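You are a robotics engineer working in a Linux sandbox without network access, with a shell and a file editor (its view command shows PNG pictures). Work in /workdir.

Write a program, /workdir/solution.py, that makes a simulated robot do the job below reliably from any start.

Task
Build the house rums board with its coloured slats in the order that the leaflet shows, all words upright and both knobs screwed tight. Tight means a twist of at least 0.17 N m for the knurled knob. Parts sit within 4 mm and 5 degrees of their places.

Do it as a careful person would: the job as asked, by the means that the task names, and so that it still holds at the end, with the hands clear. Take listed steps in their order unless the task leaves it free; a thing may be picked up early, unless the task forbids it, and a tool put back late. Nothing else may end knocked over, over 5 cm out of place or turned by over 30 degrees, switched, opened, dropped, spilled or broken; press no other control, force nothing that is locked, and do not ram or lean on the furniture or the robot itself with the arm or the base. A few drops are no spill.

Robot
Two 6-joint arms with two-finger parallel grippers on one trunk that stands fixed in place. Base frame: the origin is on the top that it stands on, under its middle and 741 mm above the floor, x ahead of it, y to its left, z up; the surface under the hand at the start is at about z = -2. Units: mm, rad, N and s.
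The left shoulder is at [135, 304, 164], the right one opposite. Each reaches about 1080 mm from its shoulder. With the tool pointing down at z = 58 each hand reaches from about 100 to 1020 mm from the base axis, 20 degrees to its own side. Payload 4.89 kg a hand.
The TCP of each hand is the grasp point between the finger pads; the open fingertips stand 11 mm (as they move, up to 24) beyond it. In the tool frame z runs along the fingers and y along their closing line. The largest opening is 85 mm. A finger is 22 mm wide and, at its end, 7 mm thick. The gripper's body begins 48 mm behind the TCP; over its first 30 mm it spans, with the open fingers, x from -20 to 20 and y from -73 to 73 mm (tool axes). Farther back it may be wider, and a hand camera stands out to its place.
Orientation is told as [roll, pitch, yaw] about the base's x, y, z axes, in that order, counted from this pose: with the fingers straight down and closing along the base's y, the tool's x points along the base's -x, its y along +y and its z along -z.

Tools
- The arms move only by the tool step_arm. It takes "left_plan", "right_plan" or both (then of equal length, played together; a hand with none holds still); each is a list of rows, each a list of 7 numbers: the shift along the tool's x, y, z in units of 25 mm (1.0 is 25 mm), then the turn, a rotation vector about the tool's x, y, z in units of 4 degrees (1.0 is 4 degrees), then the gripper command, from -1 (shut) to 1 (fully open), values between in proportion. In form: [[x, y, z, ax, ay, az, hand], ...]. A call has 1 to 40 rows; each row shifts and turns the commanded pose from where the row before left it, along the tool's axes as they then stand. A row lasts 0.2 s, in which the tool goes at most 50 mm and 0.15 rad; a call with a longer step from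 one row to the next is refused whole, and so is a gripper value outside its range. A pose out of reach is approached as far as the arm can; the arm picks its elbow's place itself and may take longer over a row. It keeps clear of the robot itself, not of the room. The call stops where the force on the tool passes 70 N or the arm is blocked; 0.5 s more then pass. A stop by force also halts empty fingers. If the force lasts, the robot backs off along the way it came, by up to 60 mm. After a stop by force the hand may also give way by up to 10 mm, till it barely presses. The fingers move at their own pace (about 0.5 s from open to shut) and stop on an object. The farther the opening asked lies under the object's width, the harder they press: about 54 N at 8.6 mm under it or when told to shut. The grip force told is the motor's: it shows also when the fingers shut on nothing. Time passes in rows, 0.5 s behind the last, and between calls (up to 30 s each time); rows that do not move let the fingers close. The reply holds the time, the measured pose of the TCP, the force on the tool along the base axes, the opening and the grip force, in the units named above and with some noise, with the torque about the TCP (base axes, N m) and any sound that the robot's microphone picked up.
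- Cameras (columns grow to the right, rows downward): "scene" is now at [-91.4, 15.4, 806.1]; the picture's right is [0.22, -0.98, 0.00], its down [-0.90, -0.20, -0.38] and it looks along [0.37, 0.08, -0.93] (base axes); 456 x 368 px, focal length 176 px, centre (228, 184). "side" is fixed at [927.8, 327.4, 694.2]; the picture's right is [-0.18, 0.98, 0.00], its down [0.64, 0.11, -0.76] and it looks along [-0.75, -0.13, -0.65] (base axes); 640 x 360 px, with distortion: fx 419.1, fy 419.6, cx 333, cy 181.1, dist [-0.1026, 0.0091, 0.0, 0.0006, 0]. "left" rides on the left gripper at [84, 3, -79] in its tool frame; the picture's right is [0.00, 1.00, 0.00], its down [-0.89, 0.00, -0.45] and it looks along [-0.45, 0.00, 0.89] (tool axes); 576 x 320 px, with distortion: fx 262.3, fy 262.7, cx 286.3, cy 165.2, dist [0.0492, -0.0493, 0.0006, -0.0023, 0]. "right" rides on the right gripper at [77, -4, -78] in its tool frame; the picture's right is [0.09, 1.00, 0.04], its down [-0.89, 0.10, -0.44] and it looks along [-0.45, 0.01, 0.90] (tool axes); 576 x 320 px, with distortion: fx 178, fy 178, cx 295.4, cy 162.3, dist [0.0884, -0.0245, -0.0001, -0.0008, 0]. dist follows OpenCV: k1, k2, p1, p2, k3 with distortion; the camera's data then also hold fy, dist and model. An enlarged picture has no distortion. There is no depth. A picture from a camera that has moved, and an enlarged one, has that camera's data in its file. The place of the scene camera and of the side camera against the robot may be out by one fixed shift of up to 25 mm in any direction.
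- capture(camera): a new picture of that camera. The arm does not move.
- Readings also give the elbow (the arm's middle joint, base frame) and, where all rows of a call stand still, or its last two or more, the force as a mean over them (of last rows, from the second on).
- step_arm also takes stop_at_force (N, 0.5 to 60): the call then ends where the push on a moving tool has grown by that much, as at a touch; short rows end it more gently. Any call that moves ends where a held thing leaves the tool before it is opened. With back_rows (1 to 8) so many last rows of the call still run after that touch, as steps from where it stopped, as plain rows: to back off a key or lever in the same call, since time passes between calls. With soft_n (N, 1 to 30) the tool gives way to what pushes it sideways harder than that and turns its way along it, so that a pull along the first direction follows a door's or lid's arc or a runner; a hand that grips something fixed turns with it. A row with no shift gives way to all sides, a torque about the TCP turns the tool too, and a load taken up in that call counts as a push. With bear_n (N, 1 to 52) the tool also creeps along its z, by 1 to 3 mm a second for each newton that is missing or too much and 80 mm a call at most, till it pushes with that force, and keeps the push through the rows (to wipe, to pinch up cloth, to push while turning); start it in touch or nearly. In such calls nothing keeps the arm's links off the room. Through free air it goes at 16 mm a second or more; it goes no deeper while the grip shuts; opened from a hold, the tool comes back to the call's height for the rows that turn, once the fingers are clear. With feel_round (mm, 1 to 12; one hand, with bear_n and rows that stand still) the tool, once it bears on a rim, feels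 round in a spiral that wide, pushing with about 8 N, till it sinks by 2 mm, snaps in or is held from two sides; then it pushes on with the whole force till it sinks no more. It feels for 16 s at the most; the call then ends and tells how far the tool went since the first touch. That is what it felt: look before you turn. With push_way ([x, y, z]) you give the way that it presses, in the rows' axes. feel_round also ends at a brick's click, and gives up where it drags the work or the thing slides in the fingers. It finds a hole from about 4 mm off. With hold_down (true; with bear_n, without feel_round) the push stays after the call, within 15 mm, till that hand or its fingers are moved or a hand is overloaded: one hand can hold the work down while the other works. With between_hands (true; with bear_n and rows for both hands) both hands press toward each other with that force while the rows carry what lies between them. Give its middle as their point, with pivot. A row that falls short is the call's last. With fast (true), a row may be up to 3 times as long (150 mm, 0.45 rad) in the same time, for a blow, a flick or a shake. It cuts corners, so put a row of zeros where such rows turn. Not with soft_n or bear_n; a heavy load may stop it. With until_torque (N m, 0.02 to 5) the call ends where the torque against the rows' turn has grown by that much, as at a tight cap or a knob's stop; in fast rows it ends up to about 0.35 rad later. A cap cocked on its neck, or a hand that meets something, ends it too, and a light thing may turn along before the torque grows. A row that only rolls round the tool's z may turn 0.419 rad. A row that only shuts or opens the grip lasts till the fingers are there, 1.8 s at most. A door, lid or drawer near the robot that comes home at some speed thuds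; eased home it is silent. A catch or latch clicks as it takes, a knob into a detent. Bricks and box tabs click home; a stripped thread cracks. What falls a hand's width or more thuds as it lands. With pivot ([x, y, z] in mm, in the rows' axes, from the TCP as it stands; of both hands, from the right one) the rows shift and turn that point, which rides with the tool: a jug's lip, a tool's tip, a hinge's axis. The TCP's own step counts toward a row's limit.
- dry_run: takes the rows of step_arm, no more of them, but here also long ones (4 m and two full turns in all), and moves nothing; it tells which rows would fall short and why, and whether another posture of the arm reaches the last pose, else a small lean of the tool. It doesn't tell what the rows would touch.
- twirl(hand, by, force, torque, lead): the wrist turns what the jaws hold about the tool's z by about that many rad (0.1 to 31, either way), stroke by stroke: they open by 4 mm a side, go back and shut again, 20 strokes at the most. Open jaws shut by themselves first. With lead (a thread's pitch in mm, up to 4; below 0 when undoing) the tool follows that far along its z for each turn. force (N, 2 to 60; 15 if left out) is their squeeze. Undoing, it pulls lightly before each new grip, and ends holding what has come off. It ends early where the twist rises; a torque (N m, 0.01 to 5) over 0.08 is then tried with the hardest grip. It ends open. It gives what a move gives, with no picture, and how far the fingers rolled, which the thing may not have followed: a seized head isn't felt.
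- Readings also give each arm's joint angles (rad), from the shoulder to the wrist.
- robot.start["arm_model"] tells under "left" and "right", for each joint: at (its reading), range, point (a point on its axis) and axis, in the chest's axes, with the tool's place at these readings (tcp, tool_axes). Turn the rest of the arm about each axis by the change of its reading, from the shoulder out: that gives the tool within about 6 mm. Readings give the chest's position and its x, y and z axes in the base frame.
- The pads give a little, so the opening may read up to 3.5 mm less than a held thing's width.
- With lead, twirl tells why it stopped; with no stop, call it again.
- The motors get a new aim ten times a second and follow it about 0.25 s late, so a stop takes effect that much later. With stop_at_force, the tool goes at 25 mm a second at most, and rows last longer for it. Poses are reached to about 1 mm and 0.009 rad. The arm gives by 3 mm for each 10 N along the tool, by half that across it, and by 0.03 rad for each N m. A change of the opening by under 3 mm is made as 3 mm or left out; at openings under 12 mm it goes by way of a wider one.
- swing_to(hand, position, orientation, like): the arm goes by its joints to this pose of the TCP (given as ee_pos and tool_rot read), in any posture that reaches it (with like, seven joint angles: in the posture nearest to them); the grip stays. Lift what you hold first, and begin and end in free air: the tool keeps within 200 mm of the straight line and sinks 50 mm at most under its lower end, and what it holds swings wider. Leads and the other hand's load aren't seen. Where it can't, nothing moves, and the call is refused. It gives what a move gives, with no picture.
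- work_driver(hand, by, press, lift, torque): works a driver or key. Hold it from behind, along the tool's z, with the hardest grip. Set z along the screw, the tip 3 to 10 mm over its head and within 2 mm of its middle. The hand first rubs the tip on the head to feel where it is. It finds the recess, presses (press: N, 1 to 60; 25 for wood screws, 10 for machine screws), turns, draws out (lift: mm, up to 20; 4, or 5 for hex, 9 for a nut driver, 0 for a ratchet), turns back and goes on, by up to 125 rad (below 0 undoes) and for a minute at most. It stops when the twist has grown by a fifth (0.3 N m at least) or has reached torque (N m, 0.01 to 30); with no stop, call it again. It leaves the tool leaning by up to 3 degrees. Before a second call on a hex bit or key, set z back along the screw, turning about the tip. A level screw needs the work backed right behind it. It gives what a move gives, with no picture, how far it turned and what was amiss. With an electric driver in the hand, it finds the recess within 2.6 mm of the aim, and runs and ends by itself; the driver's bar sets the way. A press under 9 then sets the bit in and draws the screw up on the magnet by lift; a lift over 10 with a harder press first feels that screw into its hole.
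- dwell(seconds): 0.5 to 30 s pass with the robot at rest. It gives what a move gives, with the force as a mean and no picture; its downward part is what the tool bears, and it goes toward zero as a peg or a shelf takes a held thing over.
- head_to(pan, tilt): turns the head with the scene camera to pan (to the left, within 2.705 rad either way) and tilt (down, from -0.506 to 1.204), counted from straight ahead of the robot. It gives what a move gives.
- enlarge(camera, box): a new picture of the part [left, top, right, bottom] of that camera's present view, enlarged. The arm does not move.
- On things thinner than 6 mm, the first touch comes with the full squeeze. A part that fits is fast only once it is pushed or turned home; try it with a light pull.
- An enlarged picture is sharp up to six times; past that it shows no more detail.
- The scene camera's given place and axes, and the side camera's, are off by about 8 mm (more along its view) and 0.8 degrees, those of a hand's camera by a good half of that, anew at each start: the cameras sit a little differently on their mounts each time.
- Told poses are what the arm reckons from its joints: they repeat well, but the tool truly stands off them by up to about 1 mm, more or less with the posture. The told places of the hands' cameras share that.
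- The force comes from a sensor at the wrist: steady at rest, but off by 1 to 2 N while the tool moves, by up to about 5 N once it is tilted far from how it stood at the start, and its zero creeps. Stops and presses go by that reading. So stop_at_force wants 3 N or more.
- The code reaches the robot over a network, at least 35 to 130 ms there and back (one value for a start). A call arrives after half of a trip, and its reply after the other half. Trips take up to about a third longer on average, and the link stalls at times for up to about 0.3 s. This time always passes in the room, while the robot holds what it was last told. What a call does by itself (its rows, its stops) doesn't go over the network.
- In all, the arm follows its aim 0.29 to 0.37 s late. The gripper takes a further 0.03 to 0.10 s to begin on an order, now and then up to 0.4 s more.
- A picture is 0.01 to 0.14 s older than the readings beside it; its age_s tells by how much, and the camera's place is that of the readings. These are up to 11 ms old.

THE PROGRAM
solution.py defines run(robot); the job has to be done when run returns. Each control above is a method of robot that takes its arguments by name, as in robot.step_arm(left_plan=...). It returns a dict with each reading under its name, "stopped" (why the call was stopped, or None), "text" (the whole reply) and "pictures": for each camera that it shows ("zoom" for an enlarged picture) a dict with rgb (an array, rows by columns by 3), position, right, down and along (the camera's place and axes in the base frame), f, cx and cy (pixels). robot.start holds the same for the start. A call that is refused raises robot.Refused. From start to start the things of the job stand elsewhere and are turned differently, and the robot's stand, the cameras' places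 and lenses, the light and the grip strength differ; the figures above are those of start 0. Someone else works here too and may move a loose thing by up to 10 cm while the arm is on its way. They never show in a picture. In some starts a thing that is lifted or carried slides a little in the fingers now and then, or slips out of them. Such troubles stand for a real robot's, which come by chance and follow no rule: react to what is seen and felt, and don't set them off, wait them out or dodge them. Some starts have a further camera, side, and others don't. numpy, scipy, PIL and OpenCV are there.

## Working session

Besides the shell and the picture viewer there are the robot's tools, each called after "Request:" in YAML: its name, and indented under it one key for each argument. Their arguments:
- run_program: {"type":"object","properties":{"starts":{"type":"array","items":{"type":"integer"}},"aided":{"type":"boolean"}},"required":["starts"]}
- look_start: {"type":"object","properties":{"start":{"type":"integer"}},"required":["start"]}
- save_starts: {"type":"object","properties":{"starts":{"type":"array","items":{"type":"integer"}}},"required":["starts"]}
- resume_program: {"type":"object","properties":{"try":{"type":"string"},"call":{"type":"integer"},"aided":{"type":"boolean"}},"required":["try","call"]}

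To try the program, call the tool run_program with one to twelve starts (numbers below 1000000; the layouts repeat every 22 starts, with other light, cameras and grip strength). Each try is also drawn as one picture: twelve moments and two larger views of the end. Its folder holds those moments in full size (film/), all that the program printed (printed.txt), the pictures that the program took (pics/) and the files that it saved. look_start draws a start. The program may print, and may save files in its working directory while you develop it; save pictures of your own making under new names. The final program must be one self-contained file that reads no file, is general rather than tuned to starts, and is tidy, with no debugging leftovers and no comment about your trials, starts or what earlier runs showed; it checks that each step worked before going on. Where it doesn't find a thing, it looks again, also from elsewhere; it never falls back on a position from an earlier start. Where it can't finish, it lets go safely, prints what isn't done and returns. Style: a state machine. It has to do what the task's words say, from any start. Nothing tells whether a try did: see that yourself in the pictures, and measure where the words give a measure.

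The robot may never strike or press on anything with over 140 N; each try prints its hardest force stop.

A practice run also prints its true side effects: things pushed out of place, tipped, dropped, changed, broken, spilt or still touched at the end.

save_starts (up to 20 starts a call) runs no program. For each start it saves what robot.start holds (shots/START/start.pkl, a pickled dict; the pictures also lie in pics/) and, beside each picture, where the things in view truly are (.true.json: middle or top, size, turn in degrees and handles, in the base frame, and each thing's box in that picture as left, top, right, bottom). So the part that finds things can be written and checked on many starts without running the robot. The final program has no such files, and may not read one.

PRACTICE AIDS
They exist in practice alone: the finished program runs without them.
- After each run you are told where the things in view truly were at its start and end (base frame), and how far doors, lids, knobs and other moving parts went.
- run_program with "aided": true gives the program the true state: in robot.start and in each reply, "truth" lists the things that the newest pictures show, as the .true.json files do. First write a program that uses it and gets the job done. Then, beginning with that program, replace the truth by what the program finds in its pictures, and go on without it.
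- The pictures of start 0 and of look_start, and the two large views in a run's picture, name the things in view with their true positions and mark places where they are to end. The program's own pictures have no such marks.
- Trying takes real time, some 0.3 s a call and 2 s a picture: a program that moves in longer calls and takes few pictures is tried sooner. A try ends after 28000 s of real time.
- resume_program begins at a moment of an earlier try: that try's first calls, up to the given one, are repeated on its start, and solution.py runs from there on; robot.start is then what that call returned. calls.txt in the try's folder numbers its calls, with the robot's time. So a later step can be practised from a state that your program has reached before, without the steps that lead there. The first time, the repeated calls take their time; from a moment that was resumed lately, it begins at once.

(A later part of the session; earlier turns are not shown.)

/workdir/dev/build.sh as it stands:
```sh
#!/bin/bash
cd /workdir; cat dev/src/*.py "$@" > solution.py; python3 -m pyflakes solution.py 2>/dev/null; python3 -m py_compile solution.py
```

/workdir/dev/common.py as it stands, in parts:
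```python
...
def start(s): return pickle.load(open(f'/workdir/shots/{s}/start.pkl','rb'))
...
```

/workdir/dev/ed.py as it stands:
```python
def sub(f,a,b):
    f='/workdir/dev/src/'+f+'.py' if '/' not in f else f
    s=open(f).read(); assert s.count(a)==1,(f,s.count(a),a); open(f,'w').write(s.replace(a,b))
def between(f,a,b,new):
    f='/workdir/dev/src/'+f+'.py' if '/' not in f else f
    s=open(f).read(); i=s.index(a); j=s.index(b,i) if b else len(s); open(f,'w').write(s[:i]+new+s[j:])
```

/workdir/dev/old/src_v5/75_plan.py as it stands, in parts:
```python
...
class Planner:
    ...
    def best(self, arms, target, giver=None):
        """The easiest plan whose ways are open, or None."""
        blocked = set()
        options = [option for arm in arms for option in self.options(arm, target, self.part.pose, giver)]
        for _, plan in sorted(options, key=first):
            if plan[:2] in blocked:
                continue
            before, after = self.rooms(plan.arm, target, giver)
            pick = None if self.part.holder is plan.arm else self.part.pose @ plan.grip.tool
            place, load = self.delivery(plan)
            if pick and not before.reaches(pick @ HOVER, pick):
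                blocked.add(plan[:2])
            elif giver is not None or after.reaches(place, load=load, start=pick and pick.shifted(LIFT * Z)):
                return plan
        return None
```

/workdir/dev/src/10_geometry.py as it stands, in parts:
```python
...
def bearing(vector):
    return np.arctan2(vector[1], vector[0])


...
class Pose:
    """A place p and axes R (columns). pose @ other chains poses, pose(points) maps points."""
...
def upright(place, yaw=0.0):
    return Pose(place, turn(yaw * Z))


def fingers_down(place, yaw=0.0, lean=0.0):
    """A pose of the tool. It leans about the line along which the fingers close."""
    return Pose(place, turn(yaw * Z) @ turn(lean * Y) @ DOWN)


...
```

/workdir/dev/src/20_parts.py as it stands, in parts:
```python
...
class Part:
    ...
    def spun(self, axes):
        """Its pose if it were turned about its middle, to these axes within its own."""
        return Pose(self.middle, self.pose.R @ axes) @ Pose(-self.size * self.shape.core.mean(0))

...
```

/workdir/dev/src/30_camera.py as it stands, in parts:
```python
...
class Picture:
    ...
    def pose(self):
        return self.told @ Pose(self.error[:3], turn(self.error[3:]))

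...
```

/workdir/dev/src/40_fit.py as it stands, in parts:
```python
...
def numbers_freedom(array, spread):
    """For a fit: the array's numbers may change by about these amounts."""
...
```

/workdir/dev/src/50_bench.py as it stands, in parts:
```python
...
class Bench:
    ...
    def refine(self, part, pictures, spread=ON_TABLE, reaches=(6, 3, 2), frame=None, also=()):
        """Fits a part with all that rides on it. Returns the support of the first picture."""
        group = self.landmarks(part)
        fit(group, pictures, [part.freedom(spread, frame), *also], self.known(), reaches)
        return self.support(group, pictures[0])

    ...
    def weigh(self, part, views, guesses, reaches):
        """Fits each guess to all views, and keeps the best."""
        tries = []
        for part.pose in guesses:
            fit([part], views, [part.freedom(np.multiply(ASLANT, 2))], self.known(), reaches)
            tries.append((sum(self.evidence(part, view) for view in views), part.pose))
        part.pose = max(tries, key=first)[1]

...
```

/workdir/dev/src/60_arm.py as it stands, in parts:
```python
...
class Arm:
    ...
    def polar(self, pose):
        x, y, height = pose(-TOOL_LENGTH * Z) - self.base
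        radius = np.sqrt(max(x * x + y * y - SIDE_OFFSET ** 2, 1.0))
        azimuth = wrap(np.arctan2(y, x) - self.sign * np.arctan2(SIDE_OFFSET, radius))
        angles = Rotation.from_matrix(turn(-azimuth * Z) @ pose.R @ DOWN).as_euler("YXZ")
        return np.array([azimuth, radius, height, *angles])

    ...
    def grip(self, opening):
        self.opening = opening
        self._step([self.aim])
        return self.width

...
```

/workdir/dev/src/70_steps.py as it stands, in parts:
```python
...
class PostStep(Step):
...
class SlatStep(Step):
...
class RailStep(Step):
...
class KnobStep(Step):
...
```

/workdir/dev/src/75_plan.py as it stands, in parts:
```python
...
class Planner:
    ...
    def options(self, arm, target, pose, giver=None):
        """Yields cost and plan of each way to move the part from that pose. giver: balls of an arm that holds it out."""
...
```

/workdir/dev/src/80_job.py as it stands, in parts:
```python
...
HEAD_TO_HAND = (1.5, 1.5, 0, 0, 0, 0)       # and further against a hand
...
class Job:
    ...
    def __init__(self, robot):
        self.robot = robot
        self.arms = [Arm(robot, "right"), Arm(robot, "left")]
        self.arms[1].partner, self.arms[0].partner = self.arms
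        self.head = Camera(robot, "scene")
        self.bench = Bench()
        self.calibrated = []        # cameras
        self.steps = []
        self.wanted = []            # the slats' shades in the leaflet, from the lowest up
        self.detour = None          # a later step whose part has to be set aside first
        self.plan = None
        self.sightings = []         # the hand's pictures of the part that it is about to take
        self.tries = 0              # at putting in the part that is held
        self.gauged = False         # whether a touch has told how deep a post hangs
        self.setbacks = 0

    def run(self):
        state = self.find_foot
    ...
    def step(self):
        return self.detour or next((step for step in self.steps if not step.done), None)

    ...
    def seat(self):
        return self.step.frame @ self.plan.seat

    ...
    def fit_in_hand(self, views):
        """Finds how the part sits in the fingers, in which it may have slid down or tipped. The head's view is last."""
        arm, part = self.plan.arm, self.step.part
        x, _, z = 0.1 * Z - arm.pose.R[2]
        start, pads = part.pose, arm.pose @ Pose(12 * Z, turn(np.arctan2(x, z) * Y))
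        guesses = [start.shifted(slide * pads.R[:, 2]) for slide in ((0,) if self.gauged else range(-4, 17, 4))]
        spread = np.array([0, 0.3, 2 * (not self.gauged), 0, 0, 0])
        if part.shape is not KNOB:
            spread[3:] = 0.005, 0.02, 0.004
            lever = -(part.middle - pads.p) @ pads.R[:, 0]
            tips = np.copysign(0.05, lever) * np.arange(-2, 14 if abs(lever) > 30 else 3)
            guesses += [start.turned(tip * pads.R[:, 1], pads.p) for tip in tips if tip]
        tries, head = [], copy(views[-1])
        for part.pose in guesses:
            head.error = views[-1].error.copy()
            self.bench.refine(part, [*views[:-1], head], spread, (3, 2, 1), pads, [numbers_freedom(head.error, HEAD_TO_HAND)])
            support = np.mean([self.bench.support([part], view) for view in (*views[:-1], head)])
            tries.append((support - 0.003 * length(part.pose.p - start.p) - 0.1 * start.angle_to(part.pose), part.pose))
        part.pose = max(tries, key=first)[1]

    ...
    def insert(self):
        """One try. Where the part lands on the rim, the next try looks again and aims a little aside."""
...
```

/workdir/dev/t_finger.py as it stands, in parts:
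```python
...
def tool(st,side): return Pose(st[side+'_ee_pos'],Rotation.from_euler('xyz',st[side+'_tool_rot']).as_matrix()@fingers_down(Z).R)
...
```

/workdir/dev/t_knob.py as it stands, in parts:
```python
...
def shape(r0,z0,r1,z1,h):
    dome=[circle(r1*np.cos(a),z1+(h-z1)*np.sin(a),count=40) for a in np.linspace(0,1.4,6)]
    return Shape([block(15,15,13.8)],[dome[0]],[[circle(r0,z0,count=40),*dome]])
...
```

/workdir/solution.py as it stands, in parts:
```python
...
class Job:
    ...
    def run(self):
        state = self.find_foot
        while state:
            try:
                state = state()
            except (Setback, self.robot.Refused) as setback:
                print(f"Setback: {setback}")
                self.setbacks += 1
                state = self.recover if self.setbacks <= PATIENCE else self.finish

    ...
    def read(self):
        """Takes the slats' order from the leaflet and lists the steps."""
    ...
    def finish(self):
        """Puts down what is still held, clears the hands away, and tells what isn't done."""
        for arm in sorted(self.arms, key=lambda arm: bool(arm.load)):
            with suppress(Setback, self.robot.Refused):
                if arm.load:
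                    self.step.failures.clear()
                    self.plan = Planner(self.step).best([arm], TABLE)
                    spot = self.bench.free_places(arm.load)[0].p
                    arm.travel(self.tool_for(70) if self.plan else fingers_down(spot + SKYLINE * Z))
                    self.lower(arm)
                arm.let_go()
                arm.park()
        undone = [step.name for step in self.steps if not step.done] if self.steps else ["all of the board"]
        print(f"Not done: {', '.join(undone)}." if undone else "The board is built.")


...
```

```bash
cd /workdir; sed -n 28,140p dev/src/10_geometry.py; sed -n 1,95p dev/src/20_parts.py
```

```text
def turn(vector):
    return Rotation.from_rotvec(vector).as_matrix()


def turn_vector(matrix):
    return Rotation.from_matrix(matrix).as_rotvec()


def heading(angle):
    return np.array([np.cos(angle), np.sin(angle), 0.0])


def bearing(vector):
    return np.arctan2(vector[1], vector[0])


def wrap(angle):
    return (angle + np.pi) % (2 * np.pi) - np.pi


def length(vectors):
    return np.linalg.norm(vectors, axis=-1)


def unit(vectors):
    return vectors / np.maximum(length(vectors), 1e-9)[..., None]


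def level(vector):
    return vector * [1, 1, 0]


class Pose:
    """A place p and axes R (columns). pose @ other chains poses, pose(points) maps points."""

    def __init__(self, p=(0, 0, 0), R=np.eye(3)):
        self.p, self.R = np.array(p, float), np.array(R, float)

    def __matmul__(self, other):
        return Pose(self(other.p), self.R @ other.R)

    def __call__(self, points):
        return np.asarray(points, float) @ self.R.T + self.p

    def inverse(self):
        return Pose(-self.R.T @ self.p, self.R.T)

    def shifted(self, vector):
        return Pose(self.p + vector, self.R)

    def turned(self, vector, about):
        rotation = turn(vector)
        return Pose(about + rotation @ (self.p - about), rotation @ self.R)

    def toward(self, other, share):
        return Pose(self.p + share * (other.p - self.p),
                    self.R @ turn(share * turn_vector(self.R.T @ other.R)))

    def angle_to(self, other):
        return length(turn_vector(self.R.T @ other.R))

    @property
    def yaw(self):
        return bearing(self.R[:, 0])


def upright(place, yaw=0.0):
    return Pose(place, turn(yaw * Z))


def fingers_down(place, yaw=0.0, lean=0.0):
    """A pose of the tool. It leans about the line along which the fingers close."""
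    return Pose(place, turn(yaw * Z) @ turn(lean * Y) @ DOWN)


class Box:
    """A solid block between two corners, given in the axes of a pose."""

    def __init__(self, pose, low, high):
        low, high = np.array(low, float), np.array(high, float)
        self.inward = (pose @ Pose((low + high) / 2)).inverse()
        self.half = abs(high - low) / 2

    @property
    def corners(self):
        return self.inward.inverse()(self.half * list(itertools.product((-1, 1), repeat=3)))

    def distance(self, points):
        beyond = abs(self.inward(points)) - self.half
        return length(np.maximum(beyond, 0)) + np.minimum(beyond.max(-1), 0)

    def hides(self, points, eye):
        """Which of the points the block hides from the eye; those on its near faces stay seen."""
        start = self.inward(eye)
        ray = self.inward(points) - start
        ray[abs(ray) < 1e-9] = 1e-9
        a, b = (0.15 - self.half - start) / ray, (self.half - 0.15 - start) / ray
        enter, leave = np.minimum(a, b).max(-1), np.maximum(a, b).min(-1)
        return (enter < leave) & (enter < 1) & (leave > 0)


def clearance(balls, boxes):
    """How far each ball, a centre and a radius, is from the nearest block."""
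    return np.min([box.distance(balls[:, :3]) for box in boxes], 0) - balls[:, 3]


def spacing(balls, others):
    """How far each ball is from the nearest of the others."""
    return (cdist(balls[:, :3], others[:, :3]) - others[:, 3]).min(1) - balls[:, 3]


# --------------------------------------------------------------------------------------- parts
# Measures of a kit of size 1. A part's origin is the middle of its underside.

FOOT_HEIGHT, SOCKET_PLACE, SOCKET_FLOOR = 41.1, 83.7, 7.6
POST_HEIGHT, STUD_TOP, STUD_PLACE = 182.0, 221.0, -3.8
SLAT_LENGTH, SLAT_THICKNESS, SLAT_HEIGHT = 156.7, 7.0, 29.3
SLOT_PITCH, SLOT_FLOOR, POST_PITCH = 43.0, 6.5, 71.0
RAIL_HEIGHT, KNOB_HEIGHT, KNOB_WIDTH = 29.3, 18.8, 24.0


def rectangle(x_size, y_size, z, x=0.0, y=0.0):
    signs = np.array([(-1, -1, 0), (1, -1, 0), (1, 1, 0), (-1, 1, 0), (-1, -1, 0)])
    return signs * [x_size / 2, y_size / 2, 0] + [x, y, z]


def circle(radius, z, x=0.0, count=16):
    return np.array([radius * heading(angle) + [x, 0, z] for angle in np.linspace(0, 2 * np.pi, count + 1)])


def prism(top):
    """The edges of the body under a closed outline."""
    return [top, level(top), *np.stack([top, level(top)], 1)[1:]]


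def block(x_size, y_size, z_size):
    return (-x_size / 2, -y_size / 2, 0), (x_size / 2, y_size / 2, z_size)


class Shape:
    """A model: blocks that fill it, points along its sharp edges, and its round bodies.

    sure is the share of its outline that a picture must bear out for it to count as seen.
    """

    def __init__(self, blocks, lines, rounds=(), sure=0.5):
        self.blocks, self.rounds = np.array(blocks, float), [np.vstack(rings) for rings in rounds]
        self.points, self.tangents = self.dotted(lines)
        self.bounds = np.array([*self.blocks, *((body.min(0), body.max(0)) for body in self.rounds)])
        self.low, self.high = self.bounds.min((0, 1)), self.bounds.max((0, 1))
        self.core = np.array([self.blocks.min((0, 1)), self.blocks.max((0, 1))])
        self.axis = Z if rounds else X      # its length, or that of its thread
        self.sure = sure

    @property
    def lookalikes(self):
        """The turns after which it fills about the same room."""
        if self is KNOB:
            return [turn(angle * X) for angle in (0, np.pi)] + [turn(way) for way in circle(np.pi / 2, 0, count=12)]
        return [axes for axes in CUBE_TURNS if self.axis @ axes @ self.axis]

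    @staticmethod
    def dotted(lines):
        points, tangents = [np.zeros((0, 3))], [np.zeros((0, 3))]
        for line in lines:
            for a, b in itertools.pairwise(np.array(line, float)):
                count = int(np.clip(length(b - a) / 2.5, 1, 30))
                points.append(a + np.outer(np.arange(count) + 0.5, b - a) / count)
                tangents.append(np.tile(unit(b - a), (count, 1)))
        return np.vstack(points), np.vstack(tangents)


def board_shape(size, marks=(), sure=0.5):
    return Shape([block(*size)], [*prism(rectangle(*size)), *marks], sure=sure)


def post_shape():
    """The groove faces +x and widens at the top."""
    def section(groove, floor, z):
        half = [(-11.5, 10.75), (11.5, 10.75), (11.5, groove), (floor, groove)]
        return np.array([(x, y, z) for x, y in half] + [(x, -y, z) for x, y in half[::-1]] + [(*half[0], z)])

    bottom, neck, top = section(4.1, 3.5, 0), section(4.1, 3.5, POST_HEIGHT - 10), section(6.2, 2.3, POST_HEIGHT)
    edges = [(bottom[index], (neck if index in (2, 5) else top)[index]) for index in (0, 1, 2, 5, 6, 7)]
    blocks = [(bottom[7], (2.3, *top[0, 1:])), ((-11.5, 4.1, 0), top[1]), ((-11.5, -4.1, 0), top[6])]
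    stud = [circle(radius, z, STUD_PLACE) for radius, z in ((2.85, POST_HEIGHT), (2.85, STUD_TOP - 1), (2, STUD_TOP))]
    return Shape(blocks, [bottom, top, *edges], [stud])


def knob_shape():
    dome = [circle(12.25 * np.cos(angle), 13.9 + (KNOB_HEIGHT - 14.1) * np.sin(angle), count=40)
            for angle in np.linspace(0, 1.4, 6)]
    underside = [circle(radius, 0, count=48) for radius in (8.2, 4.2)]
    return Shape([block(17, 17, 13.9)], [dome[0], *underside], [[circle(12.25, 4.3, count=40), *dome]])


FOOT = board_shape((244.8, 94.0, FOOT_HEIGHT),
                   [rectangle(24.5, 22.5, FOOT_HEIGHT, side * SOCKET_PLACE) for side in (-1, 1)])
RAIL = board_shape((207.4, 25.4, RAIL_HEIGHT),
                   [circle(5.3, RAIL_HEIGHT, side * (SOCKET_PLACE - STUD_PLACE)) for side in (-1, 1)], sure=0.55)
SLAT = board_shape((SLAT_LENGTH, SLAT_THICKNESS, SLAT_HEIGHT), sure=0.65)
SLAT_BLOCK = board_shape((176.2, 211.4, 15.5))
POST_BLOCK = board_shape((70.5, 137.0, 35.2))
SLOTS = Shape(SLAT_BLOCK.blocks, [rectangle(160, 8, 15.5, 0, row * SLOT_PITCH) for row in range(-2, 3)])
SOCKETS = Shape(POST_BLOCK.blocks, [rectangle(24.5, 22.5, 35.2, 0, side * POST_PITCH / 2) for side in (-1, 1)])
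POST, KNOB = post_shape(), knob_shape()
```

```bash
cd /workdir && grep -n '.\{121,\}' dev/src/*.py | sed 's/dev.src.//'
```

```text
40_fit.py:44:        merits = ((here > before) & (here >= after)) * here ** 2 / (here ** 2 + GRAIN ** 2 + 3 * lengthwise[:, 1:-1] ** 2)
50_bench.py:167:        """Tries the places where a stray has been, or was to go. A slat can stick in the grooves, a post in a socket."""
50_bench.py:242:            self.weigh(part, views, [part.pose, *(part.spun(unrolled @ axes) for axes in part.shape.lookalikes)], reaches)
60_arm.py:20:    balls = [(edge * x, side * (opening / 2 + y), z - back, r) for x, y, z, r in finger for edge in (-1, 1) for side in (-1, 1)]
70_steps.py:44:        """Grips from all sides. The fingertips stay short of the faces that they point at: those may lie on something."""
75_plan.py:66:        return [upright(spot, arm.polar(fingers_down(spot))[0] - bearing(grip.tool.R[:, 2]) + aside) @ Pose(-high[2] / 2 * Z)
75_plan.py:86:        """Yields cost and plan of each way to move the part from that pose. giver: balls of an arm that holds it out."""
75_plan.py:113:            self.outlooks[key] = any(sequel.seat.R[2, 2] > 0.9 for way in ways for _, sequel in self.options(*way, pose))
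75_plan.py:119:        options = sorted((option for arm in arms for option in self.options(arm, target, self.part.pose, giver)), key=first)
80_job.py:173:        return bench.missing & {bench.foot, *((step.part, step.part.holder) if step else (bench.slat_block, bench.post_block))}
80_job.py:224:        self.steps = [PostStep(bench, post, f"post {index + 1}", 2 * index - 1) for index, post in enumerate(bench.posts)]
80_job.py:227:        self.steps += [KnobStep(bench, knob, f"knob {index + 1}", bench.posts[index]) for index, knob in enumerate(bench.knobs)]
80_job.py:344:            self.bench.refine(part, [*views[:-1], head], spread, (3, 2, 1), pads, [numbers_freedom(head.error, HEAD_TO_HAND)])
```

```bash
cd /workdir && cat > /tmp/e.py <<'E'
import sys; sys.path.insert(0,'/workdir/dev')
from ed import *
sub('40_fit',"        merits = ((here > before) & (here >= after)) * here ** 2 /","        peaks = (here > before) & (here >= after)\n        merits = peaks * here ** 2 /")
F='50_bench'
sub(F,'"""Tries the places where a stray has been, or was to go. A slat can stick in the grooves, a post in a socket."""','"""Tries where a stray has been, or was to go. A slat can stick in the grooves, a post in a socket."""')
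sub(F,"            self.weigh(part, views, [part.pose, *(part.spun(unrolled @ axes) for axes in part.shape.lookalikes)], reaches)","            twins = [part.spun(unrolled @ axes) for axes in part.shape.lookalikes]\n            self.weigh(part, views, [part.pose, *twins], reaches)")
sub('60_arm',"z - back, r) for x, y, z, r in finger for","z - back, r)\n             for x, y, z, r in finger for")
sub('70_steps','"""Grips from all sides. The fingertips stay short of the faces that they point at: those may lie on something."""','"""Grips from all sides. The fingertips stay short of the faces ahead, on which the part may be lying."""')
F='75_plan'
sub(F,'''        return [upright(spot, arm.polar(fingers_down(spot))[0] - bearing(grip.tool.R[:, 2]) + aside) @ Pose(-high[2] / 2 * Z)
''','''        middle, way = Pose(-high[2] / 2 * Z), bearing(grip.tool.R[:, 2])
        return [upright(spot, arm.polar(fingers_down(spot))[0] - way + aside) @ middle
''')
sub(F,'"""Yields cost and plan of each way to move the part from that pose. giver: balls of an arm that holds it out."""','"""Yields cost and plan of each way to move the part from that pose. giver: balls of an arm that holds it."""')
sub(F,'''            self.outlooks[key] = any(sequel.seat.R[2, 2] > 0.9 for way in ways for _, sequel in self.options(*way, pose))
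''','''            sequels = (sequel for way in ways for _, sequel in self.options(*way, pose))
            self.outlooks[key] = any(sequel.seat.R[2, 2] > 0.9 for sequel in sequels)
''')
sub(F,'''        options = sorted((option for arm in arms for option in self.options(arm, target, self.part.pose, giver)), key=first)
''','''        options = [option for arm in arms for option in self.options(arm, target, self.part.pose, giver)]
        options.sort(key=first)
''')
F='80_job'
sub(F,'''        return bench.missing & {bench.foot, *((step.part, step.part.holder) if step else (bench.slat_block, bench.post_block))}
''','''        needed = (step.part, step.part.holder) if step else (bench.slat_block, bench.post_block)
        return bench.missing & {bench.foot, *needed}
''')
between(F,'''        self.steps = [PostStep(''','''        self.setbacks = 0
        return self.locate
''','''        self.steps = [PostStep(bench, bench.posts[index], f"post {index + 1}", 2 * index - 1) for index in (0, 1)]
        self.steps += [SlatStep(bench, bench.slats[index], f"slat {row + 1}", row) for row, index in enumerate(order)]
        self.steps += [RailStep(bench, bench.rail, "rail")]
        self.steps += [KnobStep(bench, bench.knobs[index], f"knob {index + 1}", bench.posts[index]) for index in (0, 1)]
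''')
sub(F,'''        tries, head = [], copy(views[-1])
        for part.pose in guesses:
            head.error = views[-1].error.copy()
            self.bench.refine(part, [*views[:-1], head], spread, (3, 2, 1), pads, [numbers_freedom(head.error, HEAD_TO_HAND)])
            support = np.mean([self.bench.support([part], view) for view in (*views[:-1], head)])
''','''        tries, error, head = [], views[-1].error, copy(views[-1])
        views = [*views[:-1], head]
        for part.pose in guesses:
            head.error = error.copy()
            self.bench.refine(part, views, spread, (3, 2, 1), pads, [numbers_freedom(head.error, HEAD_TO_HAND)])
            support = np.mean([self.bench.support([part], view) for view in views])
''')
E
python3 /tmp/e.py; grep -n '.\{121,\}' dev/src/*.py; grep -n "peaks" dev/src/40_fit.py; sed -n 1,54p dev/src/40_fit.py; sed -n 88,161p dev/src/30_camera.py
```

```text
44:        peaks = (here > before) & (here >= after)
45:        merits = peaks * here ** 2 / (here ** 2 + GRAIN ** 2 + 3 * lengthwise[:, 1:-1] ** 2)
137:    peaks = np.flatnonzero(best == ndimage.maximum_filter(best, 7))
138:    peaks = peaks[np.argsort(-best.flat[peaks])[:6]]
139:    return [(best.flat[peak], poses[which.flat[peak]].shifted(places.reshape(-1, 3)[peak] - plane.p)) for peak in peaks]
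# ------------------------------------------------------------------- matching models to pictures

GRAIN = 0.012           # slope of the shades that noise and wood grain stay under


def numbers_freedom(array, spread):
    """For a fit: the array's numbers may change by about these amounts."""
    start = array.copy()

    def apply(values):
        array[:] = start + values
    return apply, spread


class Match:
    """The edges that a picture shows near those points of a part's outline that are in view."""

    def __init__(self, part, picture, solids, reach):
        self.part, self.picture = part, picture
        points, tangents = part.outline(picture)
        facing = ~np.any([solid.hides(part.at(points), picture.pose.p) for solid in part.solids], 0)
        seen = facing & picture.shows(part.at(points), solids)
        self.facing, self.points = facing.sum(), points[seen]
        self.pixels = picture.project(part.at(self.points))
        along = unit(picture.project(part.at(self.points + 0.1 * tangents[seen])) - self.pixels)
        self.normals = along @ np.array([[0, 1], [-1, 0]])
        scale = np.median(picture.pixels_per_mm(part.at(points)))
        self.strokes = np.stack([self.pixels + way * scale * along for way in (-4, 4)], 1)
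        self.tolerance = np.clip(0.5 * scale, 1.5, 4)
        self.reach = int(np.clip(reach * scale, 2.7 * self.tolerance, 40))
        self.noise = np.hypot(0.4, 0.15 * picture.pixels_per_mm(part.at(self.points)))
        self.offsets, self.merits = np.zeros((2, len(self.points), 4))
        if len(self.points):
            self._find_edges(along)

    def _find_edges(self, along):
        steps = np.arange(-self.reach - 1, self.reach + 2)
        places = (self.pixels[:, None, None] + steps[:, None, None] * self.normals[:, None, None]
                  + np.array([-2, 0, 2])[:, None] * along[:, None, None])
        slopes = np.stack([sample(slope, places).mean(2) for slope in self.picture.slopes], -1)
        across, lengthwise = (length(np.einsum("nsck,nk->nsc", slopes, way)) for way in (self.normals, along))
        before, here, after = across[:, :-2], across[:, 1:-1], across[:, 2:]
        offsets = steps[1:-1] + (after - before) / np.maximum(4 * here - 2 * before - 2 * after, 1e-9)
        peaks = (here > before) & (here >= after)
        merits = peaks * here ** 2 / (here ** 2 + GRAIN ** 2 + 3 * lengthwise[:, 1:-1] ** 2)
        merits *= np.sqrt(here / (here.max(1, keepdims=True) + 1e-9)) * sample(self.picture.weights, places[:, 1:-1, 1])
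        best = np.argsort(-merits, 1)[:, :4]
        self.offsets = np.clip(np.take_along_axis(offsets, best, 1), -99, 99)
        self.merits = np.take_along_axis(merits, best, 1)

    def shifts(self):
        """How far the points have moved across the outline since they were matched, in pixels."""
        return ((self.picture.project(self.part.at(self.points)) - self.pixels) * self.normals).sum(-1)


class Camera:
    """The head's camera, or that of an arm."""

    def __init__(self, robot, name, arm=None):
        self.robot, self.name, self.arm = robot, name, arm
        self.error = np.zeros(6)
        self.data = robot.capture(camera=name)["pictures"][name]
        self.mount = arm.pose.inverse() @ camera_pose(self.data) if arm else None

    def _picture(self, data):
        return Picture(data, self.error, self.arm.hand_solids() + self.arm.partner.hand_solids() if self.arm else ())

    def capture(self):
        self.data = self.robot.capture(camera=self.name)["pictures"][self.name]
        return self._picture(self.data)

    def _frame(self, points, margin, most):
        """The corners of the part of the present view that holds the points."""
        view = Picture(self.data, self.error)
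        if self.arm:
            view.told = self.arm.pose @ self.mount
        pixels = np.clip(view.project(points), 0, view.size)
        border = margin * view.pixels_per_mm(points).mean()
        low, high = pixels.min(0) - border, pixels.max(0) + border
        half = view.size / 2 * np.clip(((high - low) / view.size).max(), 1 / most, 1)
        middle = np.clip((low + high) / 2, half, view.size - half)
        return middle - half, middle + half

    def _enlarge(self, low, high):
        box = [float(value) for value in (*low, *high)]
        return self.robot.enlarge(camera=self.name, box=box)["pictures"]["zoom"]

    def close_up(self, points, margin=10.0):
        """A picture enlarged so that it just holds the points, with a margin in mm."""
        low, high = self._frame(points, margin, 6)
        if high[0] - low[0] > 0.85 * self.data["rgb"].shape[1]:
            return self.capture()
        return self._picture(self._enlarge(low, high))

    def finger_view(self):
        """A picture of the open fingers, placed in the tool's axes."""
        view = self.close_up(self.arm.pose(PADS.points))
        view.told, view.covers = self.arm.pose.inverse() @ view.told, []
        return view

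    def mosaic(self, points):
        """One large picture of the points, joined from four enlarged ones."""
        whole = self.capture()
        low, high = self._frame(points, 0, 3)
        zoom = 1.9 * whole.size[0] / (high - low)[0]
        size = tuple(int(value) for value in zoom * (high - low))
        data = dict(self.data, f=zoom * whole.focal[0])
        data["cx"], data["cy"] = zoom * (whole.centre - low)

        def laid_out(source, image):
            k = data["f"] / source["f"]
            shift = [data[c] - 0.5 - k * (source[c] - 0.5) for c in ("cx", "cy")]
            matrix = np.array([[k, 0, shift[0]], [0, k, shift[1]]])
            return cv2.warpAffine(image.astype(np.float32), matrix, size, borderMode=cv2.BORDER_REPLICATE)

        backdrop = laid_out(self.data, whole.rgb)
        total, weights = 1e-3 * backdrop, 1e-3
        for corner in itertools.product((0, 0.47), repeat=2):
            start = low + corner * (high - low)
            tile = self._enlarge(start, start + 0.53 * (high - low))
            inner = np.pad(np.ones(np.array(tile["rgb"].shape[:2]) - 4), 2)
            weight = laid_out(tile, np.minimum(ndimage.distance_transform_edt(inner), 30))[..., None]
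            image = laid_out(tile, tile["rgb"])
            light, own = (cv2.blur((part + 5) * (weight > 0), (81, 81)) + 1e-3 for part in (backdrop, image))
            total, weights = total + weight * image * light / own, weights + weight
        return self._picture(dict(data, rgb=np.clip(total / weights, 0, 255).astype(np.uint8)))
```

```bash
cd /workdir && cat > /tmp/e.py <<'E'
import sys; sys.path.insert(0,'/workdir/dev')
from ed import *
F='80_job'
sub(F,'''        self.setbacks = 0

    def run(self):''','''        self.setbacks = 0
        self.mishaps = (Setback, robot.Refused, ValueError)     # the last: a picture with too little in it for a fit

    def run(self):''')
sub(F,"except (Setback, self.robot.Refused) as setback:","except self.mishaps as setback:")
sub(F,"with suppress(Setback, self.robot.Refused):","with suppress(*self.mishaps):")
E
python3 /tmp/e.py; bash dev/build.sh; python3 - <<'E'
import re
s=open('/workdir/solution.py').read()
print(len(s.split('\n')), [s[:m.start()].count('\n') for m in re.finditer(r'\n{4,}',s)], [s[m.end()-2:m.end()+100].split('\n')[0][-30:] for m in re.finditer(r'[^\n]\n\n# ---',s)])
print(re.findall(r'.*(?:truth|open\(|pickle|debug|trial|print\().*',s))
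E
cp -r dev/src dev/old/src_v7
```

```text
2081 [] ['--------------------- geometry', '------------------------- arms']
['                print(f"Setback: {setback}")', '        print(f"Not done: {\', \'.join(undone)}." if undone else "The board is built.")']
```

```bash
cd /workdir && echo >> dev/src/50_bench.py && bash dev/build.sh && grep -n -B4 "\-- arms" solution.py && md5sum solution.py
```

```text
947-        for slat in set(self.slats) & set(self.known(self.strays)):
948-            self.tints[slat] = np.median(sample(picture.tints, picture.project(slat.at(SLAT_RIDGE))), 0)
949-
950-
951:# ---------------------------------------------------------------------------------------- arms
5527d4f1029751478bc6a27506ffa098  solution.py
```

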